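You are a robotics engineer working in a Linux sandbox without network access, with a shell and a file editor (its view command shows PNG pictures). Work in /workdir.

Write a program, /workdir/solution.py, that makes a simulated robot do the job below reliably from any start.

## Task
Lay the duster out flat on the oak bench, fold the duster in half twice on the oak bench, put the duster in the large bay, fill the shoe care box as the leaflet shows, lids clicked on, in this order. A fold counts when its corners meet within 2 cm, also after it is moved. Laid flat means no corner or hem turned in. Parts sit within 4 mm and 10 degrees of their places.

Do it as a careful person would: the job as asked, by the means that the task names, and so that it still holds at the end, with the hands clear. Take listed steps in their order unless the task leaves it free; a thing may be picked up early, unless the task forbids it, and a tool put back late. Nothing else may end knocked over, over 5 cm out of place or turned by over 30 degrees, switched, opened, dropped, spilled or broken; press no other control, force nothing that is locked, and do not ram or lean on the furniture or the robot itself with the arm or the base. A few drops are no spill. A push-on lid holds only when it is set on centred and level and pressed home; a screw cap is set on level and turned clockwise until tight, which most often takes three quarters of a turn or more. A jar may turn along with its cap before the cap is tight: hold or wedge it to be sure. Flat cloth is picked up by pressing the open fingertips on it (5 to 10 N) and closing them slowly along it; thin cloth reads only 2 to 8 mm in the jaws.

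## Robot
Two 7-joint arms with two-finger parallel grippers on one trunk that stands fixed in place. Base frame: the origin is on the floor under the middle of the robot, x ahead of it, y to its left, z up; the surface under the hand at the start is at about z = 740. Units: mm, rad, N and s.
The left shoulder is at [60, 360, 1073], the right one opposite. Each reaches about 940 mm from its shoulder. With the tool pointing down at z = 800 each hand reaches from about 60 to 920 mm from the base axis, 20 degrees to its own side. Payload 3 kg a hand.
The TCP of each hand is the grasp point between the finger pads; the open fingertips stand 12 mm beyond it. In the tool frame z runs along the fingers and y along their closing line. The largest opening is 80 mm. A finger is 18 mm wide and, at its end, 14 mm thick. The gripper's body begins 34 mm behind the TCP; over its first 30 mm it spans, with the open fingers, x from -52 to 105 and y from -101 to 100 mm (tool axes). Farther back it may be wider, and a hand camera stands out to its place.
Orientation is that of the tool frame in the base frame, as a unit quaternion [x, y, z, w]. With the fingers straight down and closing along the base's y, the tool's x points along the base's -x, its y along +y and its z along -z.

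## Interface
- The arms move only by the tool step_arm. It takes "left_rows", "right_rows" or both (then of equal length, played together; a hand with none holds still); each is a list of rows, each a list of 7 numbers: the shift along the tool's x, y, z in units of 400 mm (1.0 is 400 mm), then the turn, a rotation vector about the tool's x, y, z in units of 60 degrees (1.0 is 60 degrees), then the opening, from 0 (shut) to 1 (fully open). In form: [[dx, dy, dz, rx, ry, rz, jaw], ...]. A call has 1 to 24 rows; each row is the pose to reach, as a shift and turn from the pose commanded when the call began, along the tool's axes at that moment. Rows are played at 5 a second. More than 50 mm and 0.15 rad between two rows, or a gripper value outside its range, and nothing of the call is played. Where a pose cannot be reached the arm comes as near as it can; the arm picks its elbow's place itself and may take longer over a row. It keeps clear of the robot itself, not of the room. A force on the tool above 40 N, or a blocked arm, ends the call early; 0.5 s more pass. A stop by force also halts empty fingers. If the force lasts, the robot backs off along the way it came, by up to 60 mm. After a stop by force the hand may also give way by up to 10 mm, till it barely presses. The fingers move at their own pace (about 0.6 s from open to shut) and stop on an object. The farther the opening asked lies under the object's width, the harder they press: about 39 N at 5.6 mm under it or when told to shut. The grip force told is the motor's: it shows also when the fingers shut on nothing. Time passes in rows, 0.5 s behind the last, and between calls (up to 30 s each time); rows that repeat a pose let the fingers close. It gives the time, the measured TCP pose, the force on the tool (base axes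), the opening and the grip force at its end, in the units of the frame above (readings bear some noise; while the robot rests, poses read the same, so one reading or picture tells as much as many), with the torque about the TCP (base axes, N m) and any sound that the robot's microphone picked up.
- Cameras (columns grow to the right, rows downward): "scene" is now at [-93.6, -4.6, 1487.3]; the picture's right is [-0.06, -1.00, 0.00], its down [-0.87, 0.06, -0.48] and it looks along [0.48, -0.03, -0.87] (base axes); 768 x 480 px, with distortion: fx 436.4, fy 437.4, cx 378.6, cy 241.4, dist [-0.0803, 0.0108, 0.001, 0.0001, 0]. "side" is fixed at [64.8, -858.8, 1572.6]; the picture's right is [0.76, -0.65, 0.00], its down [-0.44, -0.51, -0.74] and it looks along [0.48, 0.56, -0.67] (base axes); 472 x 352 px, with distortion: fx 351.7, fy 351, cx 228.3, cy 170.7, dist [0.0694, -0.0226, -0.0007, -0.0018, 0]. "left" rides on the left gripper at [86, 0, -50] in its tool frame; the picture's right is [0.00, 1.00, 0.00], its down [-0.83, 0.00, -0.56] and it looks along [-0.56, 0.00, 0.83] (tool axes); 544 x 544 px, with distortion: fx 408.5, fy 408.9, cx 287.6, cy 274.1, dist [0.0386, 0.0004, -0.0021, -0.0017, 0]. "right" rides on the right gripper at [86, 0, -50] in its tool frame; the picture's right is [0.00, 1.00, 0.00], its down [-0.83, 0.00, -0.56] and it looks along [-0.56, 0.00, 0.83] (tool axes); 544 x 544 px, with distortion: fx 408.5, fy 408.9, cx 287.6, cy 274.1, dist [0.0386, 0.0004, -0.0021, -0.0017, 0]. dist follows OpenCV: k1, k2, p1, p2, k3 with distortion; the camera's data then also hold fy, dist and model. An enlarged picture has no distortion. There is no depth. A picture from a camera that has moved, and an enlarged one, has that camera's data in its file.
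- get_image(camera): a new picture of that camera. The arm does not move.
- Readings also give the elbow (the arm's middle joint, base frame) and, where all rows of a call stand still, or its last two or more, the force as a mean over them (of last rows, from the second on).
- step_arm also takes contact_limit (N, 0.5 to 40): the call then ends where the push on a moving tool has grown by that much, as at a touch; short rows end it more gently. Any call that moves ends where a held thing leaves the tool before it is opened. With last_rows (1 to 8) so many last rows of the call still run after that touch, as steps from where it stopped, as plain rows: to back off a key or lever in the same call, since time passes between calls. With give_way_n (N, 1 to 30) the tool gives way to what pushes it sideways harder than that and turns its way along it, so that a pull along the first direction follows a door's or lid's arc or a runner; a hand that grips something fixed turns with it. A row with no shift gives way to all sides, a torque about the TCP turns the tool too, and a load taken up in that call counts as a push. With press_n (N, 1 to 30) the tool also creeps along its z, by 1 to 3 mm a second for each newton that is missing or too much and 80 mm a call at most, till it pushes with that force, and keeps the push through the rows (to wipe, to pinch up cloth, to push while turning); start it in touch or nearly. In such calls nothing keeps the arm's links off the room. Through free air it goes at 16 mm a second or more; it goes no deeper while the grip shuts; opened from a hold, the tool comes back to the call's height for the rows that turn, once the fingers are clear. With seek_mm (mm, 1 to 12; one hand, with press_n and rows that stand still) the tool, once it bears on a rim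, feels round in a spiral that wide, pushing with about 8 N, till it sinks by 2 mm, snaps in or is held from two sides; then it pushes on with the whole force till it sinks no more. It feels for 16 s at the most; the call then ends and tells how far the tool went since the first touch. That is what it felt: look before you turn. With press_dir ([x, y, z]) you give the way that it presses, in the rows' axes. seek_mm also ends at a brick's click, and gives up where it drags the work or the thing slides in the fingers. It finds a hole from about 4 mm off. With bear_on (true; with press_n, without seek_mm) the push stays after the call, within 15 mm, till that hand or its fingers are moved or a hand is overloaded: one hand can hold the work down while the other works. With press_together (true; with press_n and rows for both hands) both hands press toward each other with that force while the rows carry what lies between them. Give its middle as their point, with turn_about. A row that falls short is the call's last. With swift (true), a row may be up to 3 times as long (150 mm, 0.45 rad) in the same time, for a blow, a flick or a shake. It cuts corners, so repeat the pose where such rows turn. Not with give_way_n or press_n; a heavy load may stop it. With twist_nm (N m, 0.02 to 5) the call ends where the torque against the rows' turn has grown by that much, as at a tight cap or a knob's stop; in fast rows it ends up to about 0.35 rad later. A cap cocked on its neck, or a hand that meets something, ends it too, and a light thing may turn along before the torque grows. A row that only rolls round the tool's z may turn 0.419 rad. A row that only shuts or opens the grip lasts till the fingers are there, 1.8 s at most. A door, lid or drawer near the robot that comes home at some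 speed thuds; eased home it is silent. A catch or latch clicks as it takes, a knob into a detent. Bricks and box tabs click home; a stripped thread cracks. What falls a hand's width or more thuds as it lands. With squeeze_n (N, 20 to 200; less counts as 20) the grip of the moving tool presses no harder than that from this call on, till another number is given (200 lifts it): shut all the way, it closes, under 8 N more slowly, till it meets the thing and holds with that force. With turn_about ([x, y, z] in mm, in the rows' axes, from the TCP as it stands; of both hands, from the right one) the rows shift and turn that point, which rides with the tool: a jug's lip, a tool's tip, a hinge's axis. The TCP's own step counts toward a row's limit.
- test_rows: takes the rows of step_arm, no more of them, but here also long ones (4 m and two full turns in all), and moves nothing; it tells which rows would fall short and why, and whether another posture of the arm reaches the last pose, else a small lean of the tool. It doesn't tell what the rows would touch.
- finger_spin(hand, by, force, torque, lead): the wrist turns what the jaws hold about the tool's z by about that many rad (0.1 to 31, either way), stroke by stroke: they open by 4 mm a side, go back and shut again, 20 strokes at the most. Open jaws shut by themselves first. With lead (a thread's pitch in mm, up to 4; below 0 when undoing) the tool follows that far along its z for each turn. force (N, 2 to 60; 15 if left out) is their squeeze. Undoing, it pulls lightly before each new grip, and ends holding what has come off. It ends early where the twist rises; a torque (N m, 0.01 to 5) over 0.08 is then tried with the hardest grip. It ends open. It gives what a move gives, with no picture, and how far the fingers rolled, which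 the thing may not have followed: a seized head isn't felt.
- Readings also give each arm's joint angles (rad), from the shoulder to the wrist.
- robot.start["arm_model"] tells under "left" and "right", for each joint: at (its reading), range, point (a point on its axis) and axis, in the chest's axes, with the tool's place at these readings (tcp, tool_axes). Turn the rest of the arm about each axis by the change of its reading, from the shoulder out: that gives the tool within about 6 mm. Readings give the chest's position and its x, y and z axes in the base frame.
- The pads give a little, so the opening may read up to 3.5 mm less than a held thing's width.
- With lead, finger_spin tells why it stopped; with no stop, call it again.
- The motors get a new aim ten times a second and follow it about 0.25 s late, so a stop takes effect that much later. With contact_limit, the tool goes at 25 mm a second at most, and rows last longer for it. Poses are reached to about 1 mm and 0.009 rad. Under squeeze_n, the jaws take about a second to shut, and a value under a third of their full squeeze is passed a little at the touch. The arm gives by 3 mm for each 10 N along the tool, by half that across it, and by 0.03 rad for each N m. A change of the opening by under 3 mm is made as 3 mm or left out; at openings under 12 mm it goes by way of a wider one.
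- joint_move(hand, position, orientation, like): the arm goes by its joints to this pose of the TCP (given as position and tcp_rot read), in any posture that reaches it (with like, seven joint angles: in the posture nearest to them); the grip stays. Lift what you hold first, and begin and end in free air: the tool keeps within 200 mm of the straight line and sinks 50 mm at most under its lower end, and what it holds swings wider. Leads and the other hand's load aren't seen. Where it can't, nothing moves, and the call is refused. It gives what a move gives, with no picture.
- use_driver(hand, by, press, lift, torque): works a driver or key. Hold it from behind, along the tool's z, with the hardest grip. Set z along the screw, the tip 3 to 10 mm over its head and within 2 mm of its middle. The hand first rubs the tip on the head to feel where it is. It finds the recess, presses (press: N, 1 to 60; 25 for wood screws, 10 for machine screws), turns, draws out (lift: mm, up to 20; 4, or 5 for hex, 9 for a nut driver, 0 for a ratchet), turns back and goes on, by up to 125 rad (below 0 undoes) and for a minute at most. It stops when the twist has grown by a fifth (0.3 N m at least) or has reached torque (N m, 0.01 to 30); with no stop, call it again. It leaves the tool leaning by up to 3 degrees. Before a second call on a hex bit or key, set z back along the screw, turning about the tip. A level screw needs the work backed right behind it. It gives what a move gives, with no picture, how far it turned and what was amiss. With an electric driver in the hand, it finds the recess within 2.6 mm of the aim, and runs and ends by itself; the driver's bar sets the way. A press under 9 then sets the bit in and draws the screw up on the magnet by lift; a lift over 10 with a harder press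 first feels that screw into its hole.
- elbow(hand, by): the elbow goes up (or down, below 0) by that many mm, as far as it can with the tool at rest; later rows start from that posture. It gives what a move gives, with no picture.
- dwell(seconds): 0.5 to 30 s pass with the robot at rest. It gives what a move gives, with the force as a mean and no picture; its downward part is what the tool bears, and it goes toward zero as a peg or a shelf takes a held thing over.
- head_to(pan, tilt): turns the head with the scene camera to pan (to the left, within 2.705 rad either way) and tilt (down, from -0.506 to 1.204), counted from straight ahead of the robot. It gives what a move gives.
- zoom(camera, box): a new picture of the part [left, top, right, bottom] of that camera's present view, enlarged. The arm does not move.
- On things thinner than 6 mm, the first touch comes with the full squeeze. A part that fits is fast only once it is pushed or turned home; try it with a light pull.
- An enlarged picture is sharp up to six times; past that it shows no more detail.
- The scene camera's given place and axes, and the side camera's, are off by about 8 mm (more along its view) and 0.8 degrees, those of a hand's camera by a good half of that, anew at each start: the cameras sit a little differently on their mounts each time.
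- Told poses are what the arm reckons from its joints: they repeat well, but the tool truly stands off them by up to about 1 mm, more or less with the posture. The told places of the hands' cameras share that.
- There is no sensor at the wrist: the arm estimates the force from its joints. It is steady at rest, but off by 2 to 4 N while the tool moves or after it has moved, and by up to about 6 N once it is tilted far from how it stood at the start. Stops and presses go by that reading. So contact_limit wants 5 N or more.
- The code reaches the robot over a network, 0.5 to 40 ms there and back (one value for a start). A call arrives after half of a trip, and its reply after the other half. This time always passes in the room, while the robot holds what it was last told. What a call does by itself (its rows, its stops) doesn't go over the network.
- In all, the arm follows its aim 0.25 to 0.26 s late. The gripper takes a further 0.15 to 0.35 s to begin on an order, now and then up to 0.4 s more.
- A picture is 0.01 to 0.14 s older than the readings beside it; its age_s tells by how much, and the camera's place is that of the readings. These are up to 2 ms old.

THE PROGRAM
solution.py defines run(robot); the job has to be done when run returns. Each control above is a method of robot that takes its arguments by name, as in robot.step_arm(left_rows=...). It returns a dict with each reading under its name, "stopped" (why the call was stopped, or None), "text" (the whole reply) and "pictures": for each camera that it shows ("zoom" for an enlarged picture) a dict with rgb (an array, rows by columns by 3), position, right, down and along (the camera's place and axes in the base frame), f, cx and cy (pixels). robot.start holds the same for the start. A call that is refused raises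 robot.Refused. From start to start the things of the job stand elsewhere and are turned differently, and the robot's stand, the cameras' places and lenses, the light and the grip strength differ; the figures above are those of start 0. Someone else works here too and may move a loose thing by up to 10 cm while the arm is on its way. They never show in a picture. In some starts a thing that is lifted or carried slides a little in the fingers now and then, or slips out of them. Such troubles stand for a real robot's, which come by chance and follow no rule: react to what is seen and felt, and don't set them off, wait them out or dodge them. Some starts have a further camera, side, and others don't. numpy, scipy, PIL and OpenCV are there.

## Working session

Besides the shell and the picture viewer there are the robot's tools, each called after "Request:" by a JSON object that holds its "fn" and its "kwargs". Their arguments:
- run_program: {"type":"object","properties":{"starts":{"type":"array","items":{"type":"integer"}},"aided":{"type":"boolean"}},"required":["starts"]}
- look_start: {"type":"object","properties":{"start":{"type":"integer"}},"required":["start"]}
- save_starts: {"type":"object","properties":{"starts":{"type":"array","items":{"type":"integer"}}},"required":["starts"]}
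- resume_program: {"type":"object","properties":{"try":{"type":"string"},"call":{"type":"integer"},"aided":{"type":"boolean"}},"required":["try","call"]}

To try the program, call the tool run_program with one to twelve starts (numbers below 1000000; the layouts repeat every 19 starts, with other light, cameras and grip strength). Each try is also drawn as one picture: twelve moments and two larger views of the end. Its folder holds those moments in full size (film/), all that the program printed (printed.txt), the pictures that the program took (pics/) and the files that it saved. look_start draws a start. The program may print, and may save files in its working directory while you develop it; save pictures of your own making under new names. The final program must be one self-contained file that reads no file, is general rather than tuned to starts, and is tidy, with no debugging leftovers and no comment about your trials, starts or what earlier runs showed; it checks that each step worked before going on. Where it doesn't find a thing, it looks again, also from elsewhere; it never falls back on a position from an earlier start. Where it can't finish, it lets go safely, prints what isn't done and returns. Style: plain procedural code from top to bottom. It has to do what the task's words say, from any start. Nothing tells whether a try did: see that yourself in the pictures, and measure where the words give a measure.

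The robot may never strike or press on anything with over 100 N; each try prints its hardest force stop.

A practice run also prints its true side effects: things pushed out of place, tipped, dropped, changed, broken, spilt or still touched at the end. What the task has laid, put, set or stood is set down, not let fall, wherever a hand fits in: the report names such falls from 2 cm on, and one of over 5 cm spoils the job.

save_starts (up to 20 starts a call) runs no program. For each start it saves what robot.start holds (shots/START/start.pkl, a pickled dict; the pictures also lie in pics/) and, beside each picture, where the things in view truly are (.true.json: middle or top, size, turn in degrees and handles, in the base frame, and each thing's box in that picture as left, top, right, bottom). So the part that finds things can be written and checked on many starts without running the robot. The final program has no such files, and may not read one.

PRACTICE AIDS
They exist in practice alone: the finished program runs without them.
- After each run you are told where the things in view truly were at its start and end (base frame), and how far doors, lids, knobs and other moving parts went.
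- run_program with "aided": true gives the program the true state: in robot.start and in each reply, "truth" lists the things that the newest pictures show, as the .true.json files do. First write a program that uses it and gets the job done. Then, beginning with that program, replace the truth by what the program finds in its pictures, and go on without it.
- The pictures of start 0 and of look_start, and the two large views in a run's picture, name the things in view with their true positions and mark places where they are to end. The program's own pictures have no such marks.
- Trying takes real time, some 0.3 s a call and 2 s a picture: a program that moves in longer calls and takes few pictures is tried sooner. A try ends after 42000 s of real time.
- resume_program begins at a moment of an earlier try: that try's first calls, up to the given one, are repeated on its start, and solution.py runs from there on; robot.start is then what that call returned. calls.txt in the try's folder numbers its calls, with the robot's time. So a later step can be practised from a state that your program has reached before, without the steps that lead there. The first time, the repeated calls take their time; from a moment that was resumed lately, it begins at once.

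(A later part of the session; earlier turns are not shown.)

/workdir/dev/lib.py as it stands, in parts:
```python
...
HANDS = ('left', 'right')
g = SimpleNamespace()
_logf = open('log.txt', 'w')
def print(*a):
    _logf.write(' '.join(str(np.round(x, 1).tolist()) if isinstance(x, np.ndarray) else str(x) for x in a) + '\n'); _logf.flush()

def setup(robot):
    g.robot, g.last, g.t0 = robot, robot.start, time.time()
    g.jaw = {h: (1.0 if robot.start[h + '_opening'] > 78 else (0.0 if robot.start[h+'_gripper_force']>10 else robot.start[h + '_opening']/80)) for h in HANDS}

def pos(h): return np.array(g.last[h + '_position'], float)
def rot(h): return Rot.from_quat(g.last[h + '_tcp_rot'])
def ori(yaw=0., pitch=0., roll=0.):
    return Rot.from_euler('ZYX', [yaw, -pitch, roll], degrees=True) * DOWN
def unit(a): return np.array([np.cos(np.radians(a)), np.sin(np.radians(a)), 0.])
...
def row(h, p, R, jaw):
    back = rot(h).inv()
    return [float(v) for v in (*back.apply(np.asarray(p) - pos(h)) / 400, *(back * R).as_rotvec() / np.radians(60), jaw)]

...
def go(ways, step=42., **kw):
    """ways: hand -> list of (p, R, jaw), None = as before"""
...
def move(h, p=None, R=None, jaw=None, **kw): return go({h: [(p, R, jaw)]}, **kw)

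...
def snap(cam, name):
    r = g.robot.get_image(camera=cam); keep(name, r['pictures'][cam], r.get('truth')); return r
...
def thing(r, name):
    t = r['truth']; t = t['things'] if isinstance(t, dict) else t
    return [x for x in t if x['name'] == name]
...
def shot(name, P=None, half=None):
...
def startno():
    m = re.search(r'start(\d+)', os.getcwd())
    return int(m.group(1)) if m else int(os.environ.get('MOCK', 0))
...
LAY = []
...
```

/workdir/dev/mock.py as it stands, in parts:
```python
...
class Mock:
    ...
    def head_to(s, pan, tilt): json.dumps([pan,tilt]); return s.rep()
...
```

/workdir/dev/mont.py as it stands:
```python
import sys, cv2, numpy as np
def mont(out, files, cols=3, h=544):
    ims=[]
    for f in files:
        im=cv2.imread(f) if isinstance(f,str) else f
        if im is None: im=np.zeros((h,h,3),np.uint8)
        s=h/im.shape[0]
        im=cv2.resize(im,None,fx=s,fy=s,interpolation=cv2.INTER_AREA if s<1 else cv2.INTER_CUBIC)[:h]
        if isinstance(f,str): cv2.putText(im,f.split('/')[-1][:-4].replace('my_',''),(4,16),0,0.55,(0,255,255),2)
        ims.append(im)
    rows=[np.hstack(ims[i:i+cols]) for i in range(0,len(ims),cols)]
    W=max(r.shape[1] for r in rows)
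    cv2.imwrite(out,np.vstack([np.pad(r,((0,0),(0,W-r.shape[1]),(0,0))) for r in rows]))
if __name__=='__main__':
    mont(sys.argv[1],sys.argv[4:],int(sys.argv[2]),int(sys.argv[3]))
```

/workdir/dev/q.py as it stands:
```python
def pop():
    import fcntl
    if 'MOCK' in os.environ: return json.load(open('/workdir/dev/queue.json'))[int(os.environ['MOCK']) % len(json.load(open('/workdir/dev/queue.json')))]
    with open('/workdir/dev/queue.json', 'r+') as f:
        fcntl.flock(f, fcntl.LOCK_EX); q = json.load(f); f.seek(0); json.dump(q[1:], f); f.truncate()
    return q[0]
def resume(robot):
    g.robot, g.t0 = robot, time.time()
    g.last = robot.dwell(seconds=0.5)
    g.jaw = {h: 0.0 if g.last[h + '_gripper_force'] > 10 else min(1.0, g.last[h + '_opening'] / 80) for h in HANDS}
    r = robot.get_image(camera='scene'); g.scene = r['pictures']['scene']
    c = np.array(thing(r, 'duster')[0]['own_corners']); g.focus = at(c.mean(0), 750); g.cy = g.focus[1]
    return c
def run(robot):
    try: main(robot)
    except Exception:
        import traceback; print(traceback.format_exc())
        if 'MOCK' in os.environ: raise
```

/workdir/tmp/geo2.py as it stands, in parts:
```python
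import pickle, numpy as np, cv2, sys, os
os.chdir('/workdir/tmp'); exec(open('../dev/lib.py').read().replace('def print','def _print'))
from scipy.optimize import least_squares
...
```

```bash
cd /workdir
cat > dev/see.py <<'E'
from scipy.optimize import least_squares
BENCH = 740.
mounts = {c: np.zeros(6) for c in ('left', 'right', 'scene')}

def aligned(pic, mount):
    axes = np.array([pic['right'], pic['down'], pic['along']], float).T
    return dict(pic, at=pic['position'] + axes @ mount[:3], axes=axes @ Rot.from_rotvec(mount[3:]).as_matrix())

def project(pic, points):
    c = (np.asarray(points) - pic['at']) @ pic['axes']
    depth = np.maximum(c[..., 2], 1.)
    x, y = np.clip(c[..., 0] / depth, -1.5, 1.5), np.clip(c[..., 1] / depth, -1.5, 1.5)
    if 'dist' in pic:
        k1, k2, p1, p2, k3 = pic['dist']
        r2 = x * x + y * y
        k = 1 + r2 * (k1 + r2 * (k2 + r2 * k3))
        x, y = x * k + 2 * p1 * x * y + p2 * (r2 + 2 * x * x), y * k + p1 * (r2 + 2 * y * y) + 2 * p2 * x * y
    return np.stack([pic['f'] * x + pic['cx'], pic.get('fy', pic['f']) * y + pic['cy']], -1)

def sample(image, uv):
    uv = np.asarray(uv, np.float32)
    flat = uv.reshape(-1, 2)
    padded = np.pad(flat, ((0, -len(flat) % 1024), (0, 0))).reshape(-1, 1024, 2)
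    out = cv2.remap(image, padded, None, cv2.INTER_LINEAR)
    return out.reshape(-1, *image.shape[2:])[:len(flat)].reshape(uv.shape[:-1] + image.shape[2:])

def edge_field(pic, blur):
    key = 'edges %.1f' % blur
    if key not in pic:
        image = cv2.GaussianBlur(np.log(pic['rgb'].astype(np.float32) + 25), (0, 0), round(blur, 1))
        gx, gy = (cv2.Sobel(image, -1, i, 1 - i, ksize=1) * blur for i in (1, 0))
        pic[key] = np.dstack([(gx * gx + gy * gy).mean(2), (gx * gx - gy * gy).mean(2), 2 * (gx * gy).mean(2)]).astype(np.float32) / 2
    return pic[key]

def ring(radius, z, x=0., y=0., n=36):
    a = np.arange(n) * 2 * np.pi / n
    return np.stack([x + radius * np.cos(a), y + radius * np.sin(a), z + 0 * a, -np.sin(a), np.cos(a), 0 * a], 1)

def stroke(p, q, n=12):
    p, q = np.array(p, float), np.array(q, float)
    return np.array([[*(p + (q - p) * t), *((q - p) / np.linalg.norm(q - p))] for t in (np.arange(n) + .5) / n])

def placed(points, poses, shift=1):
    poses = np.asarray(poses, float)[..., None, :]
    c, s = np.cos(np.radians(poses[..., 3])), np.sin(np.radians(poses[..., 3]))
    x, y, z = np.atleast_2d(np.asarray(points, float)).T
    return np.stack([c * x - s * y, s * x + c * y, z + 0 * c], -1) + shift * poses[..., :3]

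def support(pic, model, poses, blur):
    """Strength of the picture's edges across and along each point of a model, for each pose (x, y, z, yaw)."""
    points = placed(model[:, :3], poses)
    uv = project(pic, points)
    t = project(pic, points + placed(model[:, 3:], poses, 0)) - uv
    f = sample(edge_field(pic, blur), uv)
    along = (f[..., 1] * (t[..., 0] ** 2 - t[..., 1] ** 2) + 2 * f[..., 2] * t[..., 0] * t[..., 1]) / ((t ** 2).sum(-1) + 1e-9)
    return np.sqrt(np.maximum(f[..., 0] - along, 0)), np.sqrt(np.maximum(f[..., 0] + along, 0))

def agreement(pic, model, poses, blur):
    across, along = support(pic, model, poses, blur)
    return ((across - along) / (across + along + 0.03)).mean(-1)

def scale(pic, p):
    return pic['f'] / np.linalg.norm(np.asarray(p)[:3] - pic['at'])

def grid(pose, reach, steps):
    axes = [c + np.arange(-round(r / s), round(r / s) + 1) * s for c, r, s in zip(pose, reach, steps)]
    return np.stack(np.meshgrid(*axes, indexing='ij'), -1)

def fit(pic, model, pose, reach=(4, 4, 0, 0)):
    """Best pose of a model within reach of a guess, and the share of its edges that show there."""
    k = scale(pic, pose)
    size = np.hypot(model[:, 0], model[:, 1]).max()
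    steps = np.array([1, 1, 1.5, 57 / size]) * max(1., 1 / k)
    poses = grid(pose, reach, steps).reshape(-1, 4)
    scores = np.concatenate([agreement(pic, model, part, max(1., 0.6 * k)) for part in np.array_split(poses, len(poses) // 2000 + 1)])
    pose = poses[scores.argmax()]
    for _ in range(4):
        steps = steps / 2
        poses = grid(pose, 2 * steps * np.sign(reach), steps).reshape(-1, 4)
        pose = poses[np.sqrt(support(pic, model, poses, max(1., 0.3 * k))[0]).mean(-1).argmax()]
    return pose, float(agreement(pic, model, pose, max(1., 0.4 * k)))
E
cat > dev/off.py <<'E'
import os, sys, glob, pickle, json
os.chdir('/workdir/tmp'); exec(open('../dev/lib.py').read().replace('def print','def _print')); exec(open('../dev/see.py').read()); os.chdir('/workdir')
sys.path.insert(0,'dev'); from mont import mont
np.set_printoptions(precision=2, suppress=True, linewidth=200)
def load(f, mount=np.zeros(6)): return aligned(pickle.load(open(f,'rb')), mount)
def draw(pic, items, crop=None, k=2):
    im=cv2.resize(pic['rgb'][:,:,::-1],None,fx=k,fy=k,interpolation=cv2.INTER_CUBIC); al=[]
    for model,pose in items:
        uv=(project(pic,placed(model[:,:3],pose))+.5)*k-.5; al.append(uv)
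        for u,v in uv: cv2.circle(im,(int(round(u*8)),int(round(v*8))),9,(0,255,0),-1,cv2.LINE_AA,3)
    if crop:
        al=np.vstack(al); c=(al.min(0)+al.max(0))/2; s=int((al.max(0)-al.min(0)).max()+crop)
        im=cv2.getRectSubPix(im,(s,s),tuple(map(float,c)))
    return im
def radial(pic, pose, rs, blur=0.8):
    return np.array([np.sqrt(support(pic, ring(r,0,n=120), pose, blur)[0]).mean() for r in rs])
def peaks(xs, v): return [(round(float(xs[i]),2), round(float(v[i]),2)) for i in range(1,len(v)-1) if v[i]>v[i-1] and v[i]>=v[i+1] and v[i]>0.15]
E
cat > tmp/t1.py <<'E'
exec(open('/workdir/dev/off.py').read())
D='runs/003_start0/my_'
rs=np.arange(4,32,0.1)
p=load(D+'lid.pkl'); q,s=fit(p,ring(19,0),[561,316,755,0],(12,12,0,0)); print('lid',q,s,peaks(rs,radial(p,q,rs,1.5)))
a=draw(p,[(ring(19,0),q),(ring(28,0),q),(ring(28,-10),q)],k=1)
p=load(D+'tin.pkl'); q,s=fit(p,np.vstack([ring(25.5,0),ring(23.5,0)]),[476,322,766,0],(12,12,0,0)); print('tin',q,s,peaks(rs,radial(p,q,rs,1.5)))
b=draw(p,[(ring(26,0),q),(ring(26,-21),q)],k=1)
p=load(D+'box2.pkl')
for y in (-66.5,0,66.5):
    q=np.r_[placed([69.5,y,0],[550,-412,757.5,-6])[0],0]; q,s=fit(p,ring(27.2,0),q,(10,10,0,0)); print('well',q,s,peaks(rs,radial(p,q,rs)))
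for y in (-83.4,83.4):
    q=np.r_[placed([134,y,0],[550,-412,776,-6])[0],0]; q,s=fit(p,ring(17.2,0),q,(10,10,0,0)); print('ring',q,s,peaks(rs,radial(p,q,rs)))
mont('tmp/m.png',[a,b,D+'brush.png'],3,544)
E
python3 tmp/t1.py
```

```text
lid [560.69 308.62 755.     0.  ] 0.7460398623634139 [(18.4, 0.56), (21.1, 0.55), (27.3, 0.43), (29.9, 0.28), (31.6, 0.15)]
tin [475.06 313.75 766.     0.  ] 0.6025370681828073 [(24.3, 0.37), (25.5, 0.45)]
well [ 616.73 -484.71  757.5     0.  ] 0.6618649405282793 [(22.3, 0.37), (23.1, 0.35), (23.6, 0.36), (24.1, 0.36), (26.9, 0.53)]
well [ 622.93 -418.51  757.5     0.  ] 0.7641219472351135 [(22.8, 0.38), (26.7, 0.67)]
well [ 629.51 -351.94  757.5     0.  ] 0.713388812882199 [(16.2, 0.16), (21.7, 0.4), (23.9, 0.36), (26.7, 0.66)]
ring [ 677.36 -508.76  776.      0.  ] 0.7535362191263788 [(4.6, 0.24), (7.6, 0.95), (17.3, 0.38), (22.8, 0.17), (27.0, 0.19), (27.8, 0.19), (28.3, 0.18), (28.7, 0.18), (29.4, 0.18), (29.7, 0.18), (30.3, 0.18), (30.5, 0.18), (30.9, 0.18), (31.4, 0.18)]
ring [ 693.8 -340.5  776.     0. ] 0.8639629967166299 [(5.2, 0.36), (7.4, 0.77), (9.0, 0.66), (17.0, 0.75), (23.0, 0.17), (23.8, 0.16), (24.8, 0.15), (26.9, 0.24), (28.2, 0.22), (29.0, 0.22), (29.6, 0.23), (29.9, 0.23), (31.2, 0.24)]
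```

View /workdir/tmp/m.png

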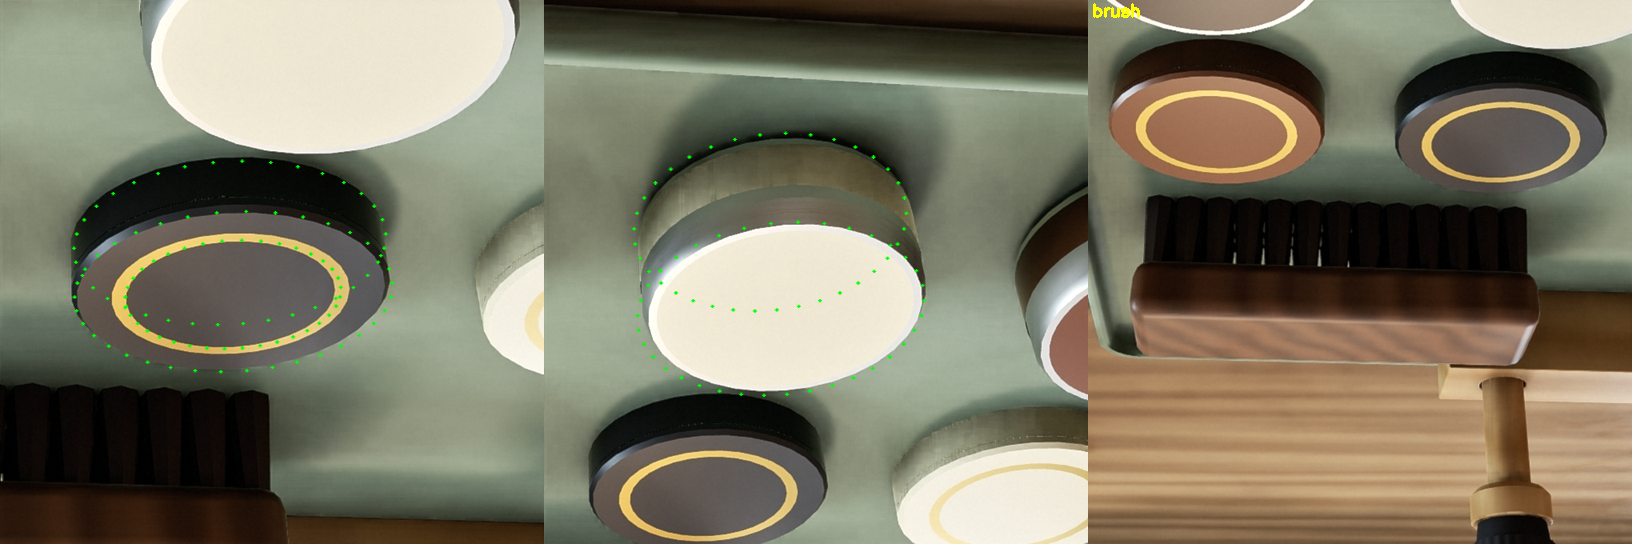

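```bash
cd /workdir && cat > dev/e10.py <<'E'
def main(robot):
    setup(robot); s = robot.start
    Bx, By = LAY[startno() % 19][:2]
    g.last = robot.head_to(pan=0., tilt=0.9)
    r = snap('scene', 'scene'); g.scene = r['pictures']['scene']
    T = lambda n: [np.array(x['centre']) for x in (thing(r, n) or thing(s, n))]
    box = (thing(r, 'shoe care box') or thing(s, 'shoe care box'))[0]; a = box['yaw'] + 90
    C = {'left': np.mean(T('polish tin') + T('polish lid'), 0) + [30, 0, 0], 'right': np.array(box['centre']) + 100 * unit(a)}
    shot('ztray', C['left'], 90); shot('zbox', np.array(box['centre']), 100); shot('zcloth', T('duster')[0], 110)
    def view(P, dist, yaw, pitch):
        R = ori(yaw, pitch); return (np.asarray(P) - R.apply([-0.56, 0, 0.83]) * dist - R.apply([86, 0, -50]), R, None)
    for i, (dist, yaw, pitch) in enumerate([(330, 60, -20), (250, 0, 5), (300, -60, -20)]):
        go({h: [view(C[h], dist, -yaw * (1 if h == 'left' else -1) * -1, pitch)] for h in HANDS})
        for h in HANDS: snap(h, f'cal{h[0]}{i}')
    go({'left': [(T('polish tin')[0] + [0, 0, 110], ori(0), None)], 'right': [(C['right'] + [-40, 0, 130], ori(a), None)]})
    snap('left', 'tin'); snap('right', 'box')
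    move('left', T('polish lid')[0] + [0, 0, 120]); snap('left', 'lid')
    move('left', T('shining brush')[0] + [-10, 0, 130], ori(0, 10)); snap('left', 'brush')
    move('left', T('polish dauber')[0] + [-20, 0, 130], ori(0, 10)); snap('left', 'dauber')
    go({'left': [([500, 330, 1000], ori(), None)], 'right': [([480, -380, 1000], ori(), None)]})
    go({'left': [view(T('duster')[0], 330, -30, -25)]}); snap('left', 'cloth')
    print('done', g.last['time'], time.time() - g.t0)
E
cat dev/lib.py dev/q.py dev/e10.py > solution.py && python3 dev/mock.py 2 12
```

```text
2 ok 16.7
12 ok 17.3
```

Request:
{"fn": "run_program", "kwargs": {"starts": [1,2,6,9,11,12,15,18], "aided": true}}

```text
start 1: the program ran to its end; ended at 22 s after 26 calls; force stops 0; side effects: none; picture: runs/019_start1/film.png
truly, at the start (base frame, mm): duster middle [539.0, -138.0, 758.0], its own corners [[604.0, -227.0, 757.0], [549.0, -174.0, 741.0], [464.0, -121.0, 741.0], [502.0, -236.0, 746.0]], 27% lying open; oak bench top [745.0, -162.0, 740.0], turned -90.0 degrees; large bay top [546.0, -499.0, 748.0], turned -82.0 degrees; shoe care box middle [608.0, -490.0, 758.0], turned -82.0 degrees; polish tin middle [563.0, 116.0, 755.0], turned -91.0 degrees; polish tin middle [564.0, 266.0, 755.0], turned -91.0 degrees; polish tin middle [564.0, 191.0, 755.0], turned -91.0 degrees; polish dauber middle [779.0, 209.0, 790.0], turned -91.0 degrees; polish dauber middle [779.0, 269.0, 790.0], turned -91.0 degrees; shining brush middle [721.0, 149.0, 763.0], turned -91.0 degrees; polish lid middle [649.0, 190.0, 750.0], turned -91.0 degrees; polish lid middle [648.0, 115.0, 750.0], turned -91.0 degrees; polish lid middle [649.0, 265.0, 750.0], turned -91.0 degrees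; polish tray middle [664.0, 190.0, 756.0], turned -91.0 degrees
truly, at the end (base frame, mm): duster middle [539.0, -138.0, 758.0], its own corners [[604.0, -227.0, 757.0], [549.0, -174.0, 741.0], [464.0, -121.0, 741.0], [502.0, -236.0, 746.0]], 27% lying open; oak bench top [745.0, -162.0, 740.0], turned -90.0 degrees; large bay top [546.0, -499.0, 748.0], turned -82.0 degrees; shoe care box middle [608.0, -490.0, 758.0], turned -82.0 degrees; polish tin middle [563.0, 116.0, 755.0], turned -91.0 degrees; polish tin middle [564.0, 266.0, 755.0], turned -91.0 degrees; polish tin middle [564.0, 191.0, 755.0], turned -91.0 degrees; polish dauber middle [779.0, 209.0, 790.0], turned -91.0 degrees; polish dauber middle [779.0, 269.0, 790.0], turned -91.0 degrees; shining brush middle [721.0, 149.0, 763.0], turned -91.0 degrees; polish lid middle [649.0, 190.0, 750.0], turned -91.0 degrees; polish lid middle [648.0, 115.0, 750.0], turned -91.0 degrees; polish lid middle [649.0, 265.0, 750.0], turned -91.0 degrees; shoe care leaflet middle [884.0, -172.0, 873.0], turned -92.0 degrees; polish tray middle [664.0, 190.0, 756.0], turned -91.0 degrees

start 2: the program ran to its end; ended at 24 s after 26 calls; force stops 0; side effects: none; picture: runs/019_start2/film.png
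truly, at the start (base frame, mm): duster middle [539.0, 62.0, 758.0], its own corners [[604.0, -27.0, 757.0], [549.0, 26.0, 741.0], [464.0, 79.0, 741.0], [502.0, -36.0, 746.0]], 27% lying open; oak bench top [745.0, 38.0, 740.0], turned -90.0 degrees; large bay top [617.0, -260.0, 748.0], turned -98.0 degrees; shoe care box middle [679.0, -268.0, 758.0], turned -98.0 degrees; polish tin middle [560.0, 293.0, 755.0], turned -90.0 degrees; polish tin middle [560.0, 443.0, 755.0], turned -90.0 degrees; polish tin middle [560.0, 368.0, 755.0], turned -90.0 degrees; polish dauber middle [775.0, 388.0, 790.0], turned -90.0 degrees; polish dauber middle [775.0, 448.0, 790.0], turned -90.0 degrees; shining brush middle [718.0, 328.0, 763.0], turned -90.0 degrees; polish lid middle [645.0, 368.0, 750.0], turned -90.0 degrees; polish lid middle [645.0, 293.0, 750.0], turned -90.0 degrees; polish lid middle [645.0, 443.0, 750.0], turned -90.0 degrees; shoe care leaflet middle [875.0, 38.0, 873.0], turned -90.0 degrees
truly, at the end (base frame, mm): duster middle [539.0, 62.0, 758.0], its own corners [[604.0, -27.0, 757.0], [549.0, 26.0, 741.0], [464.0, 79.0, 741.0], [502.0, -36.0, 746.0]], 27% lying open; oak bench top [745.0, 38.0, 740.0], turned -90.0 degrees; large bay top [617.0, -260.0, 748.0], turned -98.0 degrees; shoe care box middle [679.0, -268.0, 758.0], turned -98.0 degrees; polish tin middle [560.0, 293.0, 755.0], turned -90.0 degrees; polish tin middle [560.0, 443.0, 755.0], turned -90.0 degrees; polish tin middle [560.0, 368.0, 755.0], turned -90.0 degrees; polish dauber middle [775.0, 388.0, 790.0], turned -90.0 degrees; polish dauber middle [775.0, 448.0, 790.0], turned -90.0 degrees; shining brush middle [718.0, 328.0, 763.0], turned -90.0 degrees; polish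 lid middle [645.0, 368.0, 750.0], turned -90.0 degrees; polish lid middle [645.0, 293.0, 750.0], turned -90.0 degrees; polish lid middle [645.0, 443.0, 750.0], turned -90.0 degrees; shoe care leaflet middle [875.0, 38.0, 873.0], turned -90.0 degrees; polish tray middle [660.0, 368.0, 756.0], turned -90.0 degrees

start 6: the program ran to its end; ended at 19 s after 26 calls; force stops 0; side effects: none; picture: runs/019_start6/film.png
truly, at the start (base frame, mm): duster middle [439.0, 12.0, 758.0], its own corners [[504.0, -77.0, 757.0], [449.0, -24.0, 741.0], [364.0, 29.0, 741.0], [402.0, -86.0, 746.0]], 27% lying open; oak bench top [645.0, -12.0, 740.0], turned -90.0 degrees; large bay top [481.0, -314.0, 748.0], turned -121.0 degrees; shoe care box middle [535.0, -346.0, 758.0], turned -121.0 degrees; polish tin middle [474.0, 269.0, 755.0], turned -90.0 degrees; polish tin middle [473.0, 419.0, 755.0], turned -90.0 degrees; polish tin middle [473.0, 344.0, 755.0], turned -90.0 degrees; polish dauber middle [688.0, 366.0, 790.0], turned -90.0 degrees; polish dauber middle [688.0, 426.0, 790.0], turned -90.0 degrees; shining brush middle [632.0, 305.0, 763.0], turned -90.0 degrees; polish lid middle [558.0, 344.0, 750.0], turned -90.0 degrees; polish lid middle [559.0, 269.0, 750.0], turned -90.0 degrees; polish lid middle [558.0, 419.0, 750.0], turned -90.0 degrees; polish tray middle [573.0, 345.0, 756.0], turned -90.0 degrees; shoe care leaflet middle [775.0, -12.0, 873.0], turned -90.0 degrees
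truly, at the end (base frame, mm): duster middle [439.0, 12.0, 758.0], its own corners [[504.0, -77.0, 757.0], [449.0, -24.0, 741.0], [364.0, 29.0, 741.0], [402.0, -86.0, 746.0]], 27% lying open; oak bench top [645.0, -12.0, 740.0], turned -90.0 degrees; large bay top [481.0, -314.0, 748.0], turned -121.0 degrees; shoe care box middle [535.0, -346.0, 758.0], turned -121.0 degrees; polish tin middle [474.0, 269.0, 755.0], turned -90.0 degrees; polish tin middle [473.0, 419.0, 755.0], turned -90.0 degrees; polish tin middle [473.0, 344.0, 755.0], turned -90.0 degrees; polish dauber middle [688.0, 366.0, 790.0], turned -90.0 degrees; polish dauber middle [688.0, 426.0, 790.0], turned -90.0 degrees; shining brush middle [632.0, 305.0, 763.0], turned -90.0 degrees; polish lid middle [558.0, 344.0, 750.0], turned -90.0 degrees; polish lid middle [559.0, 269.0, 750.0], turned -90.0 degrees; polish lid middle [558.0, 419.0, 750.0], turned -90.0 degrees; shoe care leaflet middle [775.0, -12.0, 873.0], turned -90.0 degrees

start 9: the program ran to its end; ended at 19 s after 26 calls; force stops 0; side effects: none; picture: runs/019_start9/film.png
truly, at the start (base frame, mm): duster middle [489.0, 62.0, 758.0], its own corners [[554.0, -27.0, 757.0], [499.0, 26.0, 741.0], [414.0, 79.0, 741.0], [452.0, -36.0, 746.0]], 27% lying open; oak bench top [695.0, 38.0, 740.0], turned -90.0 degrees; large bay top [555.0, -264.0, 748.0], turned -121.0 degrees; shoe care box middle [609.0, -296.0, 758.0], turned -121.0 degrees; polish tin middle [538.0, 334.0, 755.0], turned -93.0 degrees; polish tin middle [546.0, 484.0, 755.0], turned -93.0 degrees; polish tin middle [542.0, 409.0, 755.0], turned -93.0 degrees; polish dauber middle [758.0, 418.0, 790.0], turned -93.0 degrees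; polish dauber middle [761.0, 478.0, 790.0], turned -93.0 degrees; shining brush middle [698.0, 361.0, 763.0], turned -93.0 degrees; polish lid middle [627.0, 405.0, 750.0], turned -93.0 degrees; polish lid middle [623.0, 330.0, 750.0], turned -93.0 degrees; polish lid middle [631.0, 480.0, 750.0], turned -93.0 degrees; polish tray middle [642.0, 404.0, 756.0], turned -93.0 degrees; shoe care leaflet middle [835.0, 43.0, 873.0], turned -90.0 degrees
truly, at the end (base frame, mm): duster middle [489.0, 62.0, 758.0], its own corners [[554.0, -27.0, 757.0], [499.0, 26.0, 741.0], [414.0, 79.0, 741.0], [452.0, -36.0, 746.0]], 27% lying open; oak bench top [695.0, 38.0, 740.0], turned -90.0 degrees; large bay top [555.0, -264.0, 748.0], turned -121.0 degrees; shoe care box middle [609.0, -296.0, 758.0], turned -121.0 degrees; polish tin middle [538.0, 334.0, 755.0], turned -93.0 degrees; polish tin middle [546.0, 484.0, 755.0], turned -93.0 degrees; polish tin middle [542.0, 409.0, 755.0], turned -93.0 degrees; polish dauber middle [758.0, 418.0, 790.0], turned -93.0 degrees; polish dauber middle [761.0, 478.0, 790.0], turned -93.0 degrees; shining brush middle [698.0, 361.0, 763.0], turned -93.0 degrees; polish lid middle [627.0, 405.0, 750.0], turned -93.0 degrees; polish lid middle [623.0, 330.0, 750.0], turned -93.0 degrees; polish lid middle [631.0, 480.0, 750.0], turned -93.0 degrees; shoe care leaflet middle [835.0, 43.0, 873.0], turned -90.0 degrees

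start 11: the program ran to its end; ended at 20 s after 26 calls; force stops 0; side effects: none; picture: runs/019_start11/film.png
truly, at the start (base frame, mm): duster middle [439.0, -88.0, 758.0], its own corners [[504.0, -177.0, 757.0], [449.0, -124.0, 741.0], [364.0, -71.0, 741.0], [402.0, -186.0, 746.0]], 27% lying open; oak bench top [645.0, -112.0, 740.0], turned -90.0 degrees; large bay top [478.0, -354.0, 748.0], turned -117.0 degrees; shoe care box middle [534.0, -382.0, 758.0], turned -117.0 degrees; polish tin middle [478.0, 170.0, 755.0], turned -87.0 degrees; polish tin middle [470.0, 319.0, 755.0], turned -87.0 degrees; polish tin middle [474.0, 245.0, 755.0], turned -87.0 degrees; polish dauber middle [688.0, 276.0, 790.0], turned -87.0 degrees; polish dauber middle [685.0, 336.0, 790.0], turned -87.0 degrees; shining brush middle [634.0, 213.0, 763.0], turned -87.0 degrees; polish lid middle [559.0, 249.0, 750.0], turned -87.0 degrees; polish lid middle [563.0, 174.0, 750.0], turned -87.0 degrees; polish lid middle [555.0, 324.0, 750.0], turned -87.0 degrees; polish tray middle [574.0, 250.0, 756.0], turned -87.0 degrees; shoe care leaflet middle [775.0, -112.0, 873.0], turned -90.0 degrees
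truly, at the end (base frame, mm): duster middle [439.0, -88.0, 758.0], its own corners [[504.0, -177.0, 757.0], [449.0, -124.0, 741.0], [364.0, -71.0, 741.0], [402.0, -186.0, 746.0]], 27% lying open; oak bench top [645.0, -112.0, 740.0], turned -90.0 degrees; large bay top [478.0, -354.0, 748.0], turned -117.0 degrees; shoe care box middle [534.0, -382.0, 758.0], turned -117.0 degrees; polish tin middle [478.0, 170.0, 755.0], turned -87.0 degrees; polish tin middle [470.0, 319.0, 755.0], turned -87.0 degrees; polish tin middle [474.0, 245.0, 755.0], turned -87.0 degrees; polish dauber middle [688.0, 276.0, 790.0], turned -87.0 degrees; polish dauber middle [685.0, 336.0, 790.0], turned -87.0 degrees; shining brush middle [634.0, 213.0, 763.0], turned -87.0 degrees; polish lid middle [559.0, 249.0, 750.0], turned -87.0 degrees; polish lid middle [563.0, 174.0, 750.0], turned -87.0 degrees; polish lid middle [555.0, 324.0, 750.0], turned -87.0 degrees; shoe care leaflet middle [775.0, -112.0, 873.0], turned -90.0 degrees

start 12: the program ran to its end; ended at 19 s after 26 calls; force stops 0; side effects: none; picture: runs/019_start12/film.png
truly, at the start (base frame, mm): duster middle [439.0, -138.0, 758.0], its own corners [[504.0, -227.0, 757.0], [449.0, -174.0, 741.0], [364.0, -121.0, 741.0], [402.0, -236.0, 746.0]], 27% lying open; oak bench top [645.0, -162.0, 740.0], turned -90.0 degrees; large bay top [458.0, -450.0, 748.0], turned -115.0 degrees; shoe care box middle [515.0, -475.0, 758.0], turned -115.0 degrees; polish tin middle [458.0, 122.0, 755.0], turned -94.0 degrees; polish tin middle [469.0, 272.0, 755.0], turned -94.0 degrees; polish tin middle [464.0, 197.0, 755.0], turned -94.0 degrees; polish dauber middle [680.0, 201.0, 790.0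], turned -94.0 degrees; polish dauber middle [684.0, 261.0, 790.0], turned -94.0 degrees; shining brush middle [618.0, 145.0, 763.0], turned -94.0 degrees; polish lid middle [549.0, 190.0, 750.0], turned -94.0 degrees; polish lid middle [543.0, 116.0, 750.0], turned -94.0 degrees; polish lid middle [554.0, 265.0, 750.0], turned -94.0 degrees; shoe care leaflet middle [788.0, -174.0, 873.0], turned -92.0 degrees; polish tray middle [563.0, 189.0, 756.0], turned -94.0 degrees
truly, at the end (base frame, mm): duster middle [439.0, -138.0, 758.0], its own corners [[504.0, -227.0, 757.0], [449.0, -174.0, 741.0], [364.0, -121.0, 741.0], [402.0, -236.0, 746.0]], 27% lying open; oak bench top [645.0, -162.0, 740.0], turned -90.0 degrees; large bay top [458.0, -450.0, 748.0], turned -115.0 degrees; shoe care box middle [515.0, -475.0, 758.0], turned -115.0 degrees; polish tin middle [458.0, 122.0, 755.0], turned -94.0 degrees; polish tin middle [469.0, 272.0, 755.0], turned -94.0 degrees; polish tin middle [464.0, 197.0, 755.0], turned -94.0 degrees; polish dauber middle [680.0, 201.0, 790.0], turned -94.0 degrees; polish dauber middle [684.0, 261.0, 790.0], turned -94.0 degrees; shining brush middle [618.0, 145.0, 763.0], turned -94.0 degrees; polish lid middle [549.0, 190.0, 750.0], turned -94.0 degrees; polish lid middle [543.0, 116.0, 750.0], turned -94.0 degrees; polish lid middle [554.0, 265.0, 750.0], turned -94.0 degrees; shoe care leaflet middle [788.0, -174.0, 873.0], turned -92.0 degrees; polish tray middle [563.0, 189.0, 756.0], turned -94.0 degrees

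start 15: the program ran to its end; ended at 20 s after 26 calls; force stops 0; side effects: none; picture: runs/019_start15/film.png
truly, at the start (base frame, mm): duster middle [589.0, 12.0, 758.0], its own corners [[654.0, -77.0, 757.0], [599.0, -23.0, 741.0], [514.0, 29.0, 741.0], [552.0, -86.0, 746.0]], 27% lying open; oak bench top [795.0, -12.0, 740.0], turned -90.0 degrees; large bay top [605.0, -251.0, 748.0], turned -112.0 degrees; shoe care box middle [664.0, -274.0, 758.0], turned -112.0 degrees; polish tin middle [608.0, 295.0, 755.0], turned -98.0 degrees; polish tin middle [629.0, 443.0, 755.0], turned -98.0 degrees; polish tin middle [619.0, 369.0, 755.0], turned -98.0 degrees; polish dauber middle [835.0, 359.0, 790.0], turned -98.0 degrees; polish dauber middle [843.0, 418.0, 790.0], turned -98.0 degrees; shining brush middle [770.0, 307.0, 763.0], turned -98.0 degrees; polish lid middle [703.0, 357.0, 750.0], turned -98.0 degrees; polish lid middle [692.0, 283.0, 750.0], turned -98.0 degrees; polish lid middle [713.0, 431.0, 750.0], turned -98.0 degrees; polish tray middle [718.0, 355.0, 756.0], turned -98.0 degrees
truly, at the end (base frame, mm): duster middle [589.0, 12.0, 758.0], its own corners [[654.0, -77.0, 757.0], [599.0, -23.0, 741.0], [514.0, 29.0, 741.0], [552.0, -86.0, 746.0]], 27% lying open; oak bench top [795.0, -12.0, 740.0], turned -90.0 degrees; large bay top [605.0, -251.0, 748.0], turned -112.0 degrees; shoe care box middle [664.0, -274.0, 758.0], turned -112.0 degrees; polish tin middle [608.0, 295.0, 755.0], turned -98.0 degrees; polish tin middle [629.0, 443.0, 755.0], turned -98.0 degrees; polish tin middle [619.0, 369.0, 755.0], turned -98.0 degrees; polish dauber middle [835.0, 359.0, 790.0], turned -98.0 degrees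; polish dauber middle [843.0, 418.0, 790.0], turned -98.0 degrees; shining brush middle [770.0, 307.0, 763.0], turned -98.0 degrees; polish lid middle [703.0, 357.0, 750.0], turned -98.0 degrees; polish lid middle [692.0, 283.0, 750.0], turned -98.0 degrees; polish lid middle [713.0, 431.0, 750.0], turned -98.0 degrees; shoe care leaflet middle [936.0, -15.0, 873.0], turned -90.0 degrees

start 18: the program ran to its end; ended at 20 s after 26 calls; force stops 0; side effects: none; picture: runs/019_start18/film.png
truly, at the start (base frame, mm): duster middle [489.0, 62.0, 758.0], its own corners [[554.0, -27.0, 757.0], [499.0, 26.0, 741.0], [414.0, 79.0, 741.0], [452.0, -36.0, 746.0]], 27% lying open; oak bench top [695.0, 38.0, 740.0], turned -90.0 degrees; large bay top [502.0, -258.0, 748.0], turned -100.0 degrees; shoe care box middle [563.0, -268.0, 758.0], turned -100.0 degrees; polish tin middle [516.0, 358.0, 755.0], turned -99.0 degrees; polish tin middle [541.0, 506.0, 755.0], turned -99.0 degrees; polish tin middle [529.0, 432.0, 755.0], turned -99.0 degrees; polish dauber middle [744.0, 416.0, 790.0], turned -99.0 degrees; polish dauber middle [754.0, 476.0, 790.0], turned -99.0 degrees; shining brush middle [678.0, 367.0, 763.0], turned -99.0 degrees; polish lid middle [612.0, 418.0, 750.0], turned -99.0 degrees; polish lid middle [600.0, 344.0, 750.0], turned -99.0 degrees; polish lid middle [625.0, 492.0, 750.0], turned -99.0 degrees; polish tray middle [627.0, 416.0, 756.0], turned -99.0 degrees; shoe care leaflet middle [825.0, 38.0, 873.0], turned -90.0 degrees
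truly, at the end (base frame, mm): duster middle [489.0, 62.0, 758.0], its own corners [[554.0, -27.0, 757.0], [499.0, 26.0, 741.0], [414.0, 79.0, 741.0], [452.0, -36.0, 746.0]], 27% lying open; oak bench top [695.0, 38.0, 740.0], turned -90.0 degrees; large bay top [502.0, -258.0, 748.0], turned -100.0 degrees; shoe care box middle [563.0, -268.0, 758.0], turned -100.0 degrees; polish tin middle [516.0, 358.0, 755.0], turned -99.0 degrees; polish tin middle [541.0, 506.0, 755.0], turned -99.0 degrees; polish tin middle [529.0, 432.0, 755.0], turned -99.0 degrees; polish dauber middle [744.0, 416.0, 790.0], turned -99.0 degrees; polish dauber middle [754.0, 476.0, 790.0], turned -99.0 degrees; shining brush middle [678.0, 367.0, 763.0], turned -99.0 degrees; polish lid middle [612.0, 418.0, 750.0], turned -99.0 degrees; polish lid middle [600.0, 344.0, 750.0], turned -99.0 degrees; polish lid middle [625.0, 492.0, 750.0], turned -99.0 degrees; shoe care leaflet middle [825.0, 38.0, 873.0], turned -90.0 degrees
```

```bash
cd /workdir; grep -h -E "NOTE|done|Error" runs/019_*/log.txt | cut -c1-220; python3 dev/mont.py tmp/m.png 4 330 runs/019_start{1,2,6,9,11,12,15,18}/my_call1.png runs/019_start{1,2,6,9}/my_call0.png runs/019_start{11,12,15,18}/my_call2.png
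```

```text
done 21.8 99.44021797180176
done 20.3 96.74410724639893
done 19.3 93.71375703811646
done 20.1 86.16277766227722
done 20.0 91.62404918670654
done 23.7 104.96546936035156
done 19.1 86.58808469772339
done 19.0 81.62202620506287
```

View /workdir/tmp/m.png

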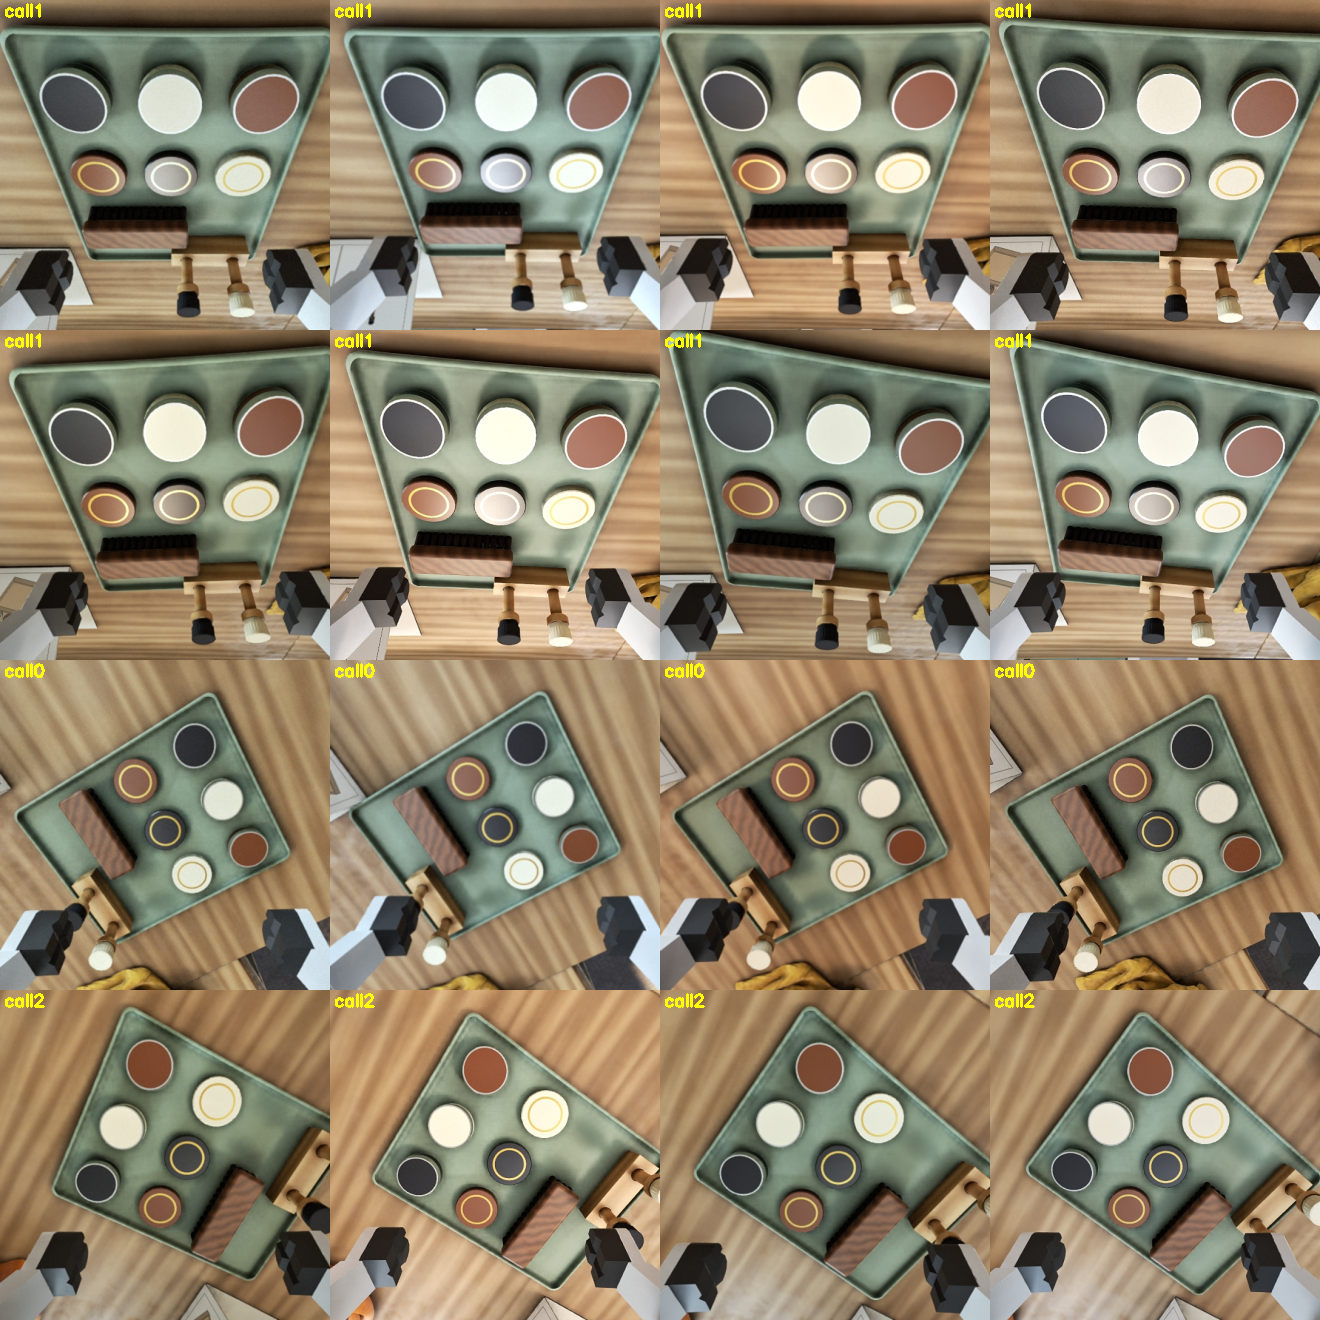

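```bash
cd /workdir && python3 dev/mont.py tmp/m.png 4 250 runs/019_start{1,9,12,15}/my_scene.png runs/019_start{1,9,12,15}/my_ztray.png runs/019_start{1,9,12,15}/my_zbox.png runs/019_start{1,9,12,15}/my_zcloth.png; python3 dev/mont.py tmp/m2.png 4 400 runs/019_start9/my_{calr0,calr1,calr2,box,tin,brush,dauber,cloth}.png
```

```text
(no output)
```

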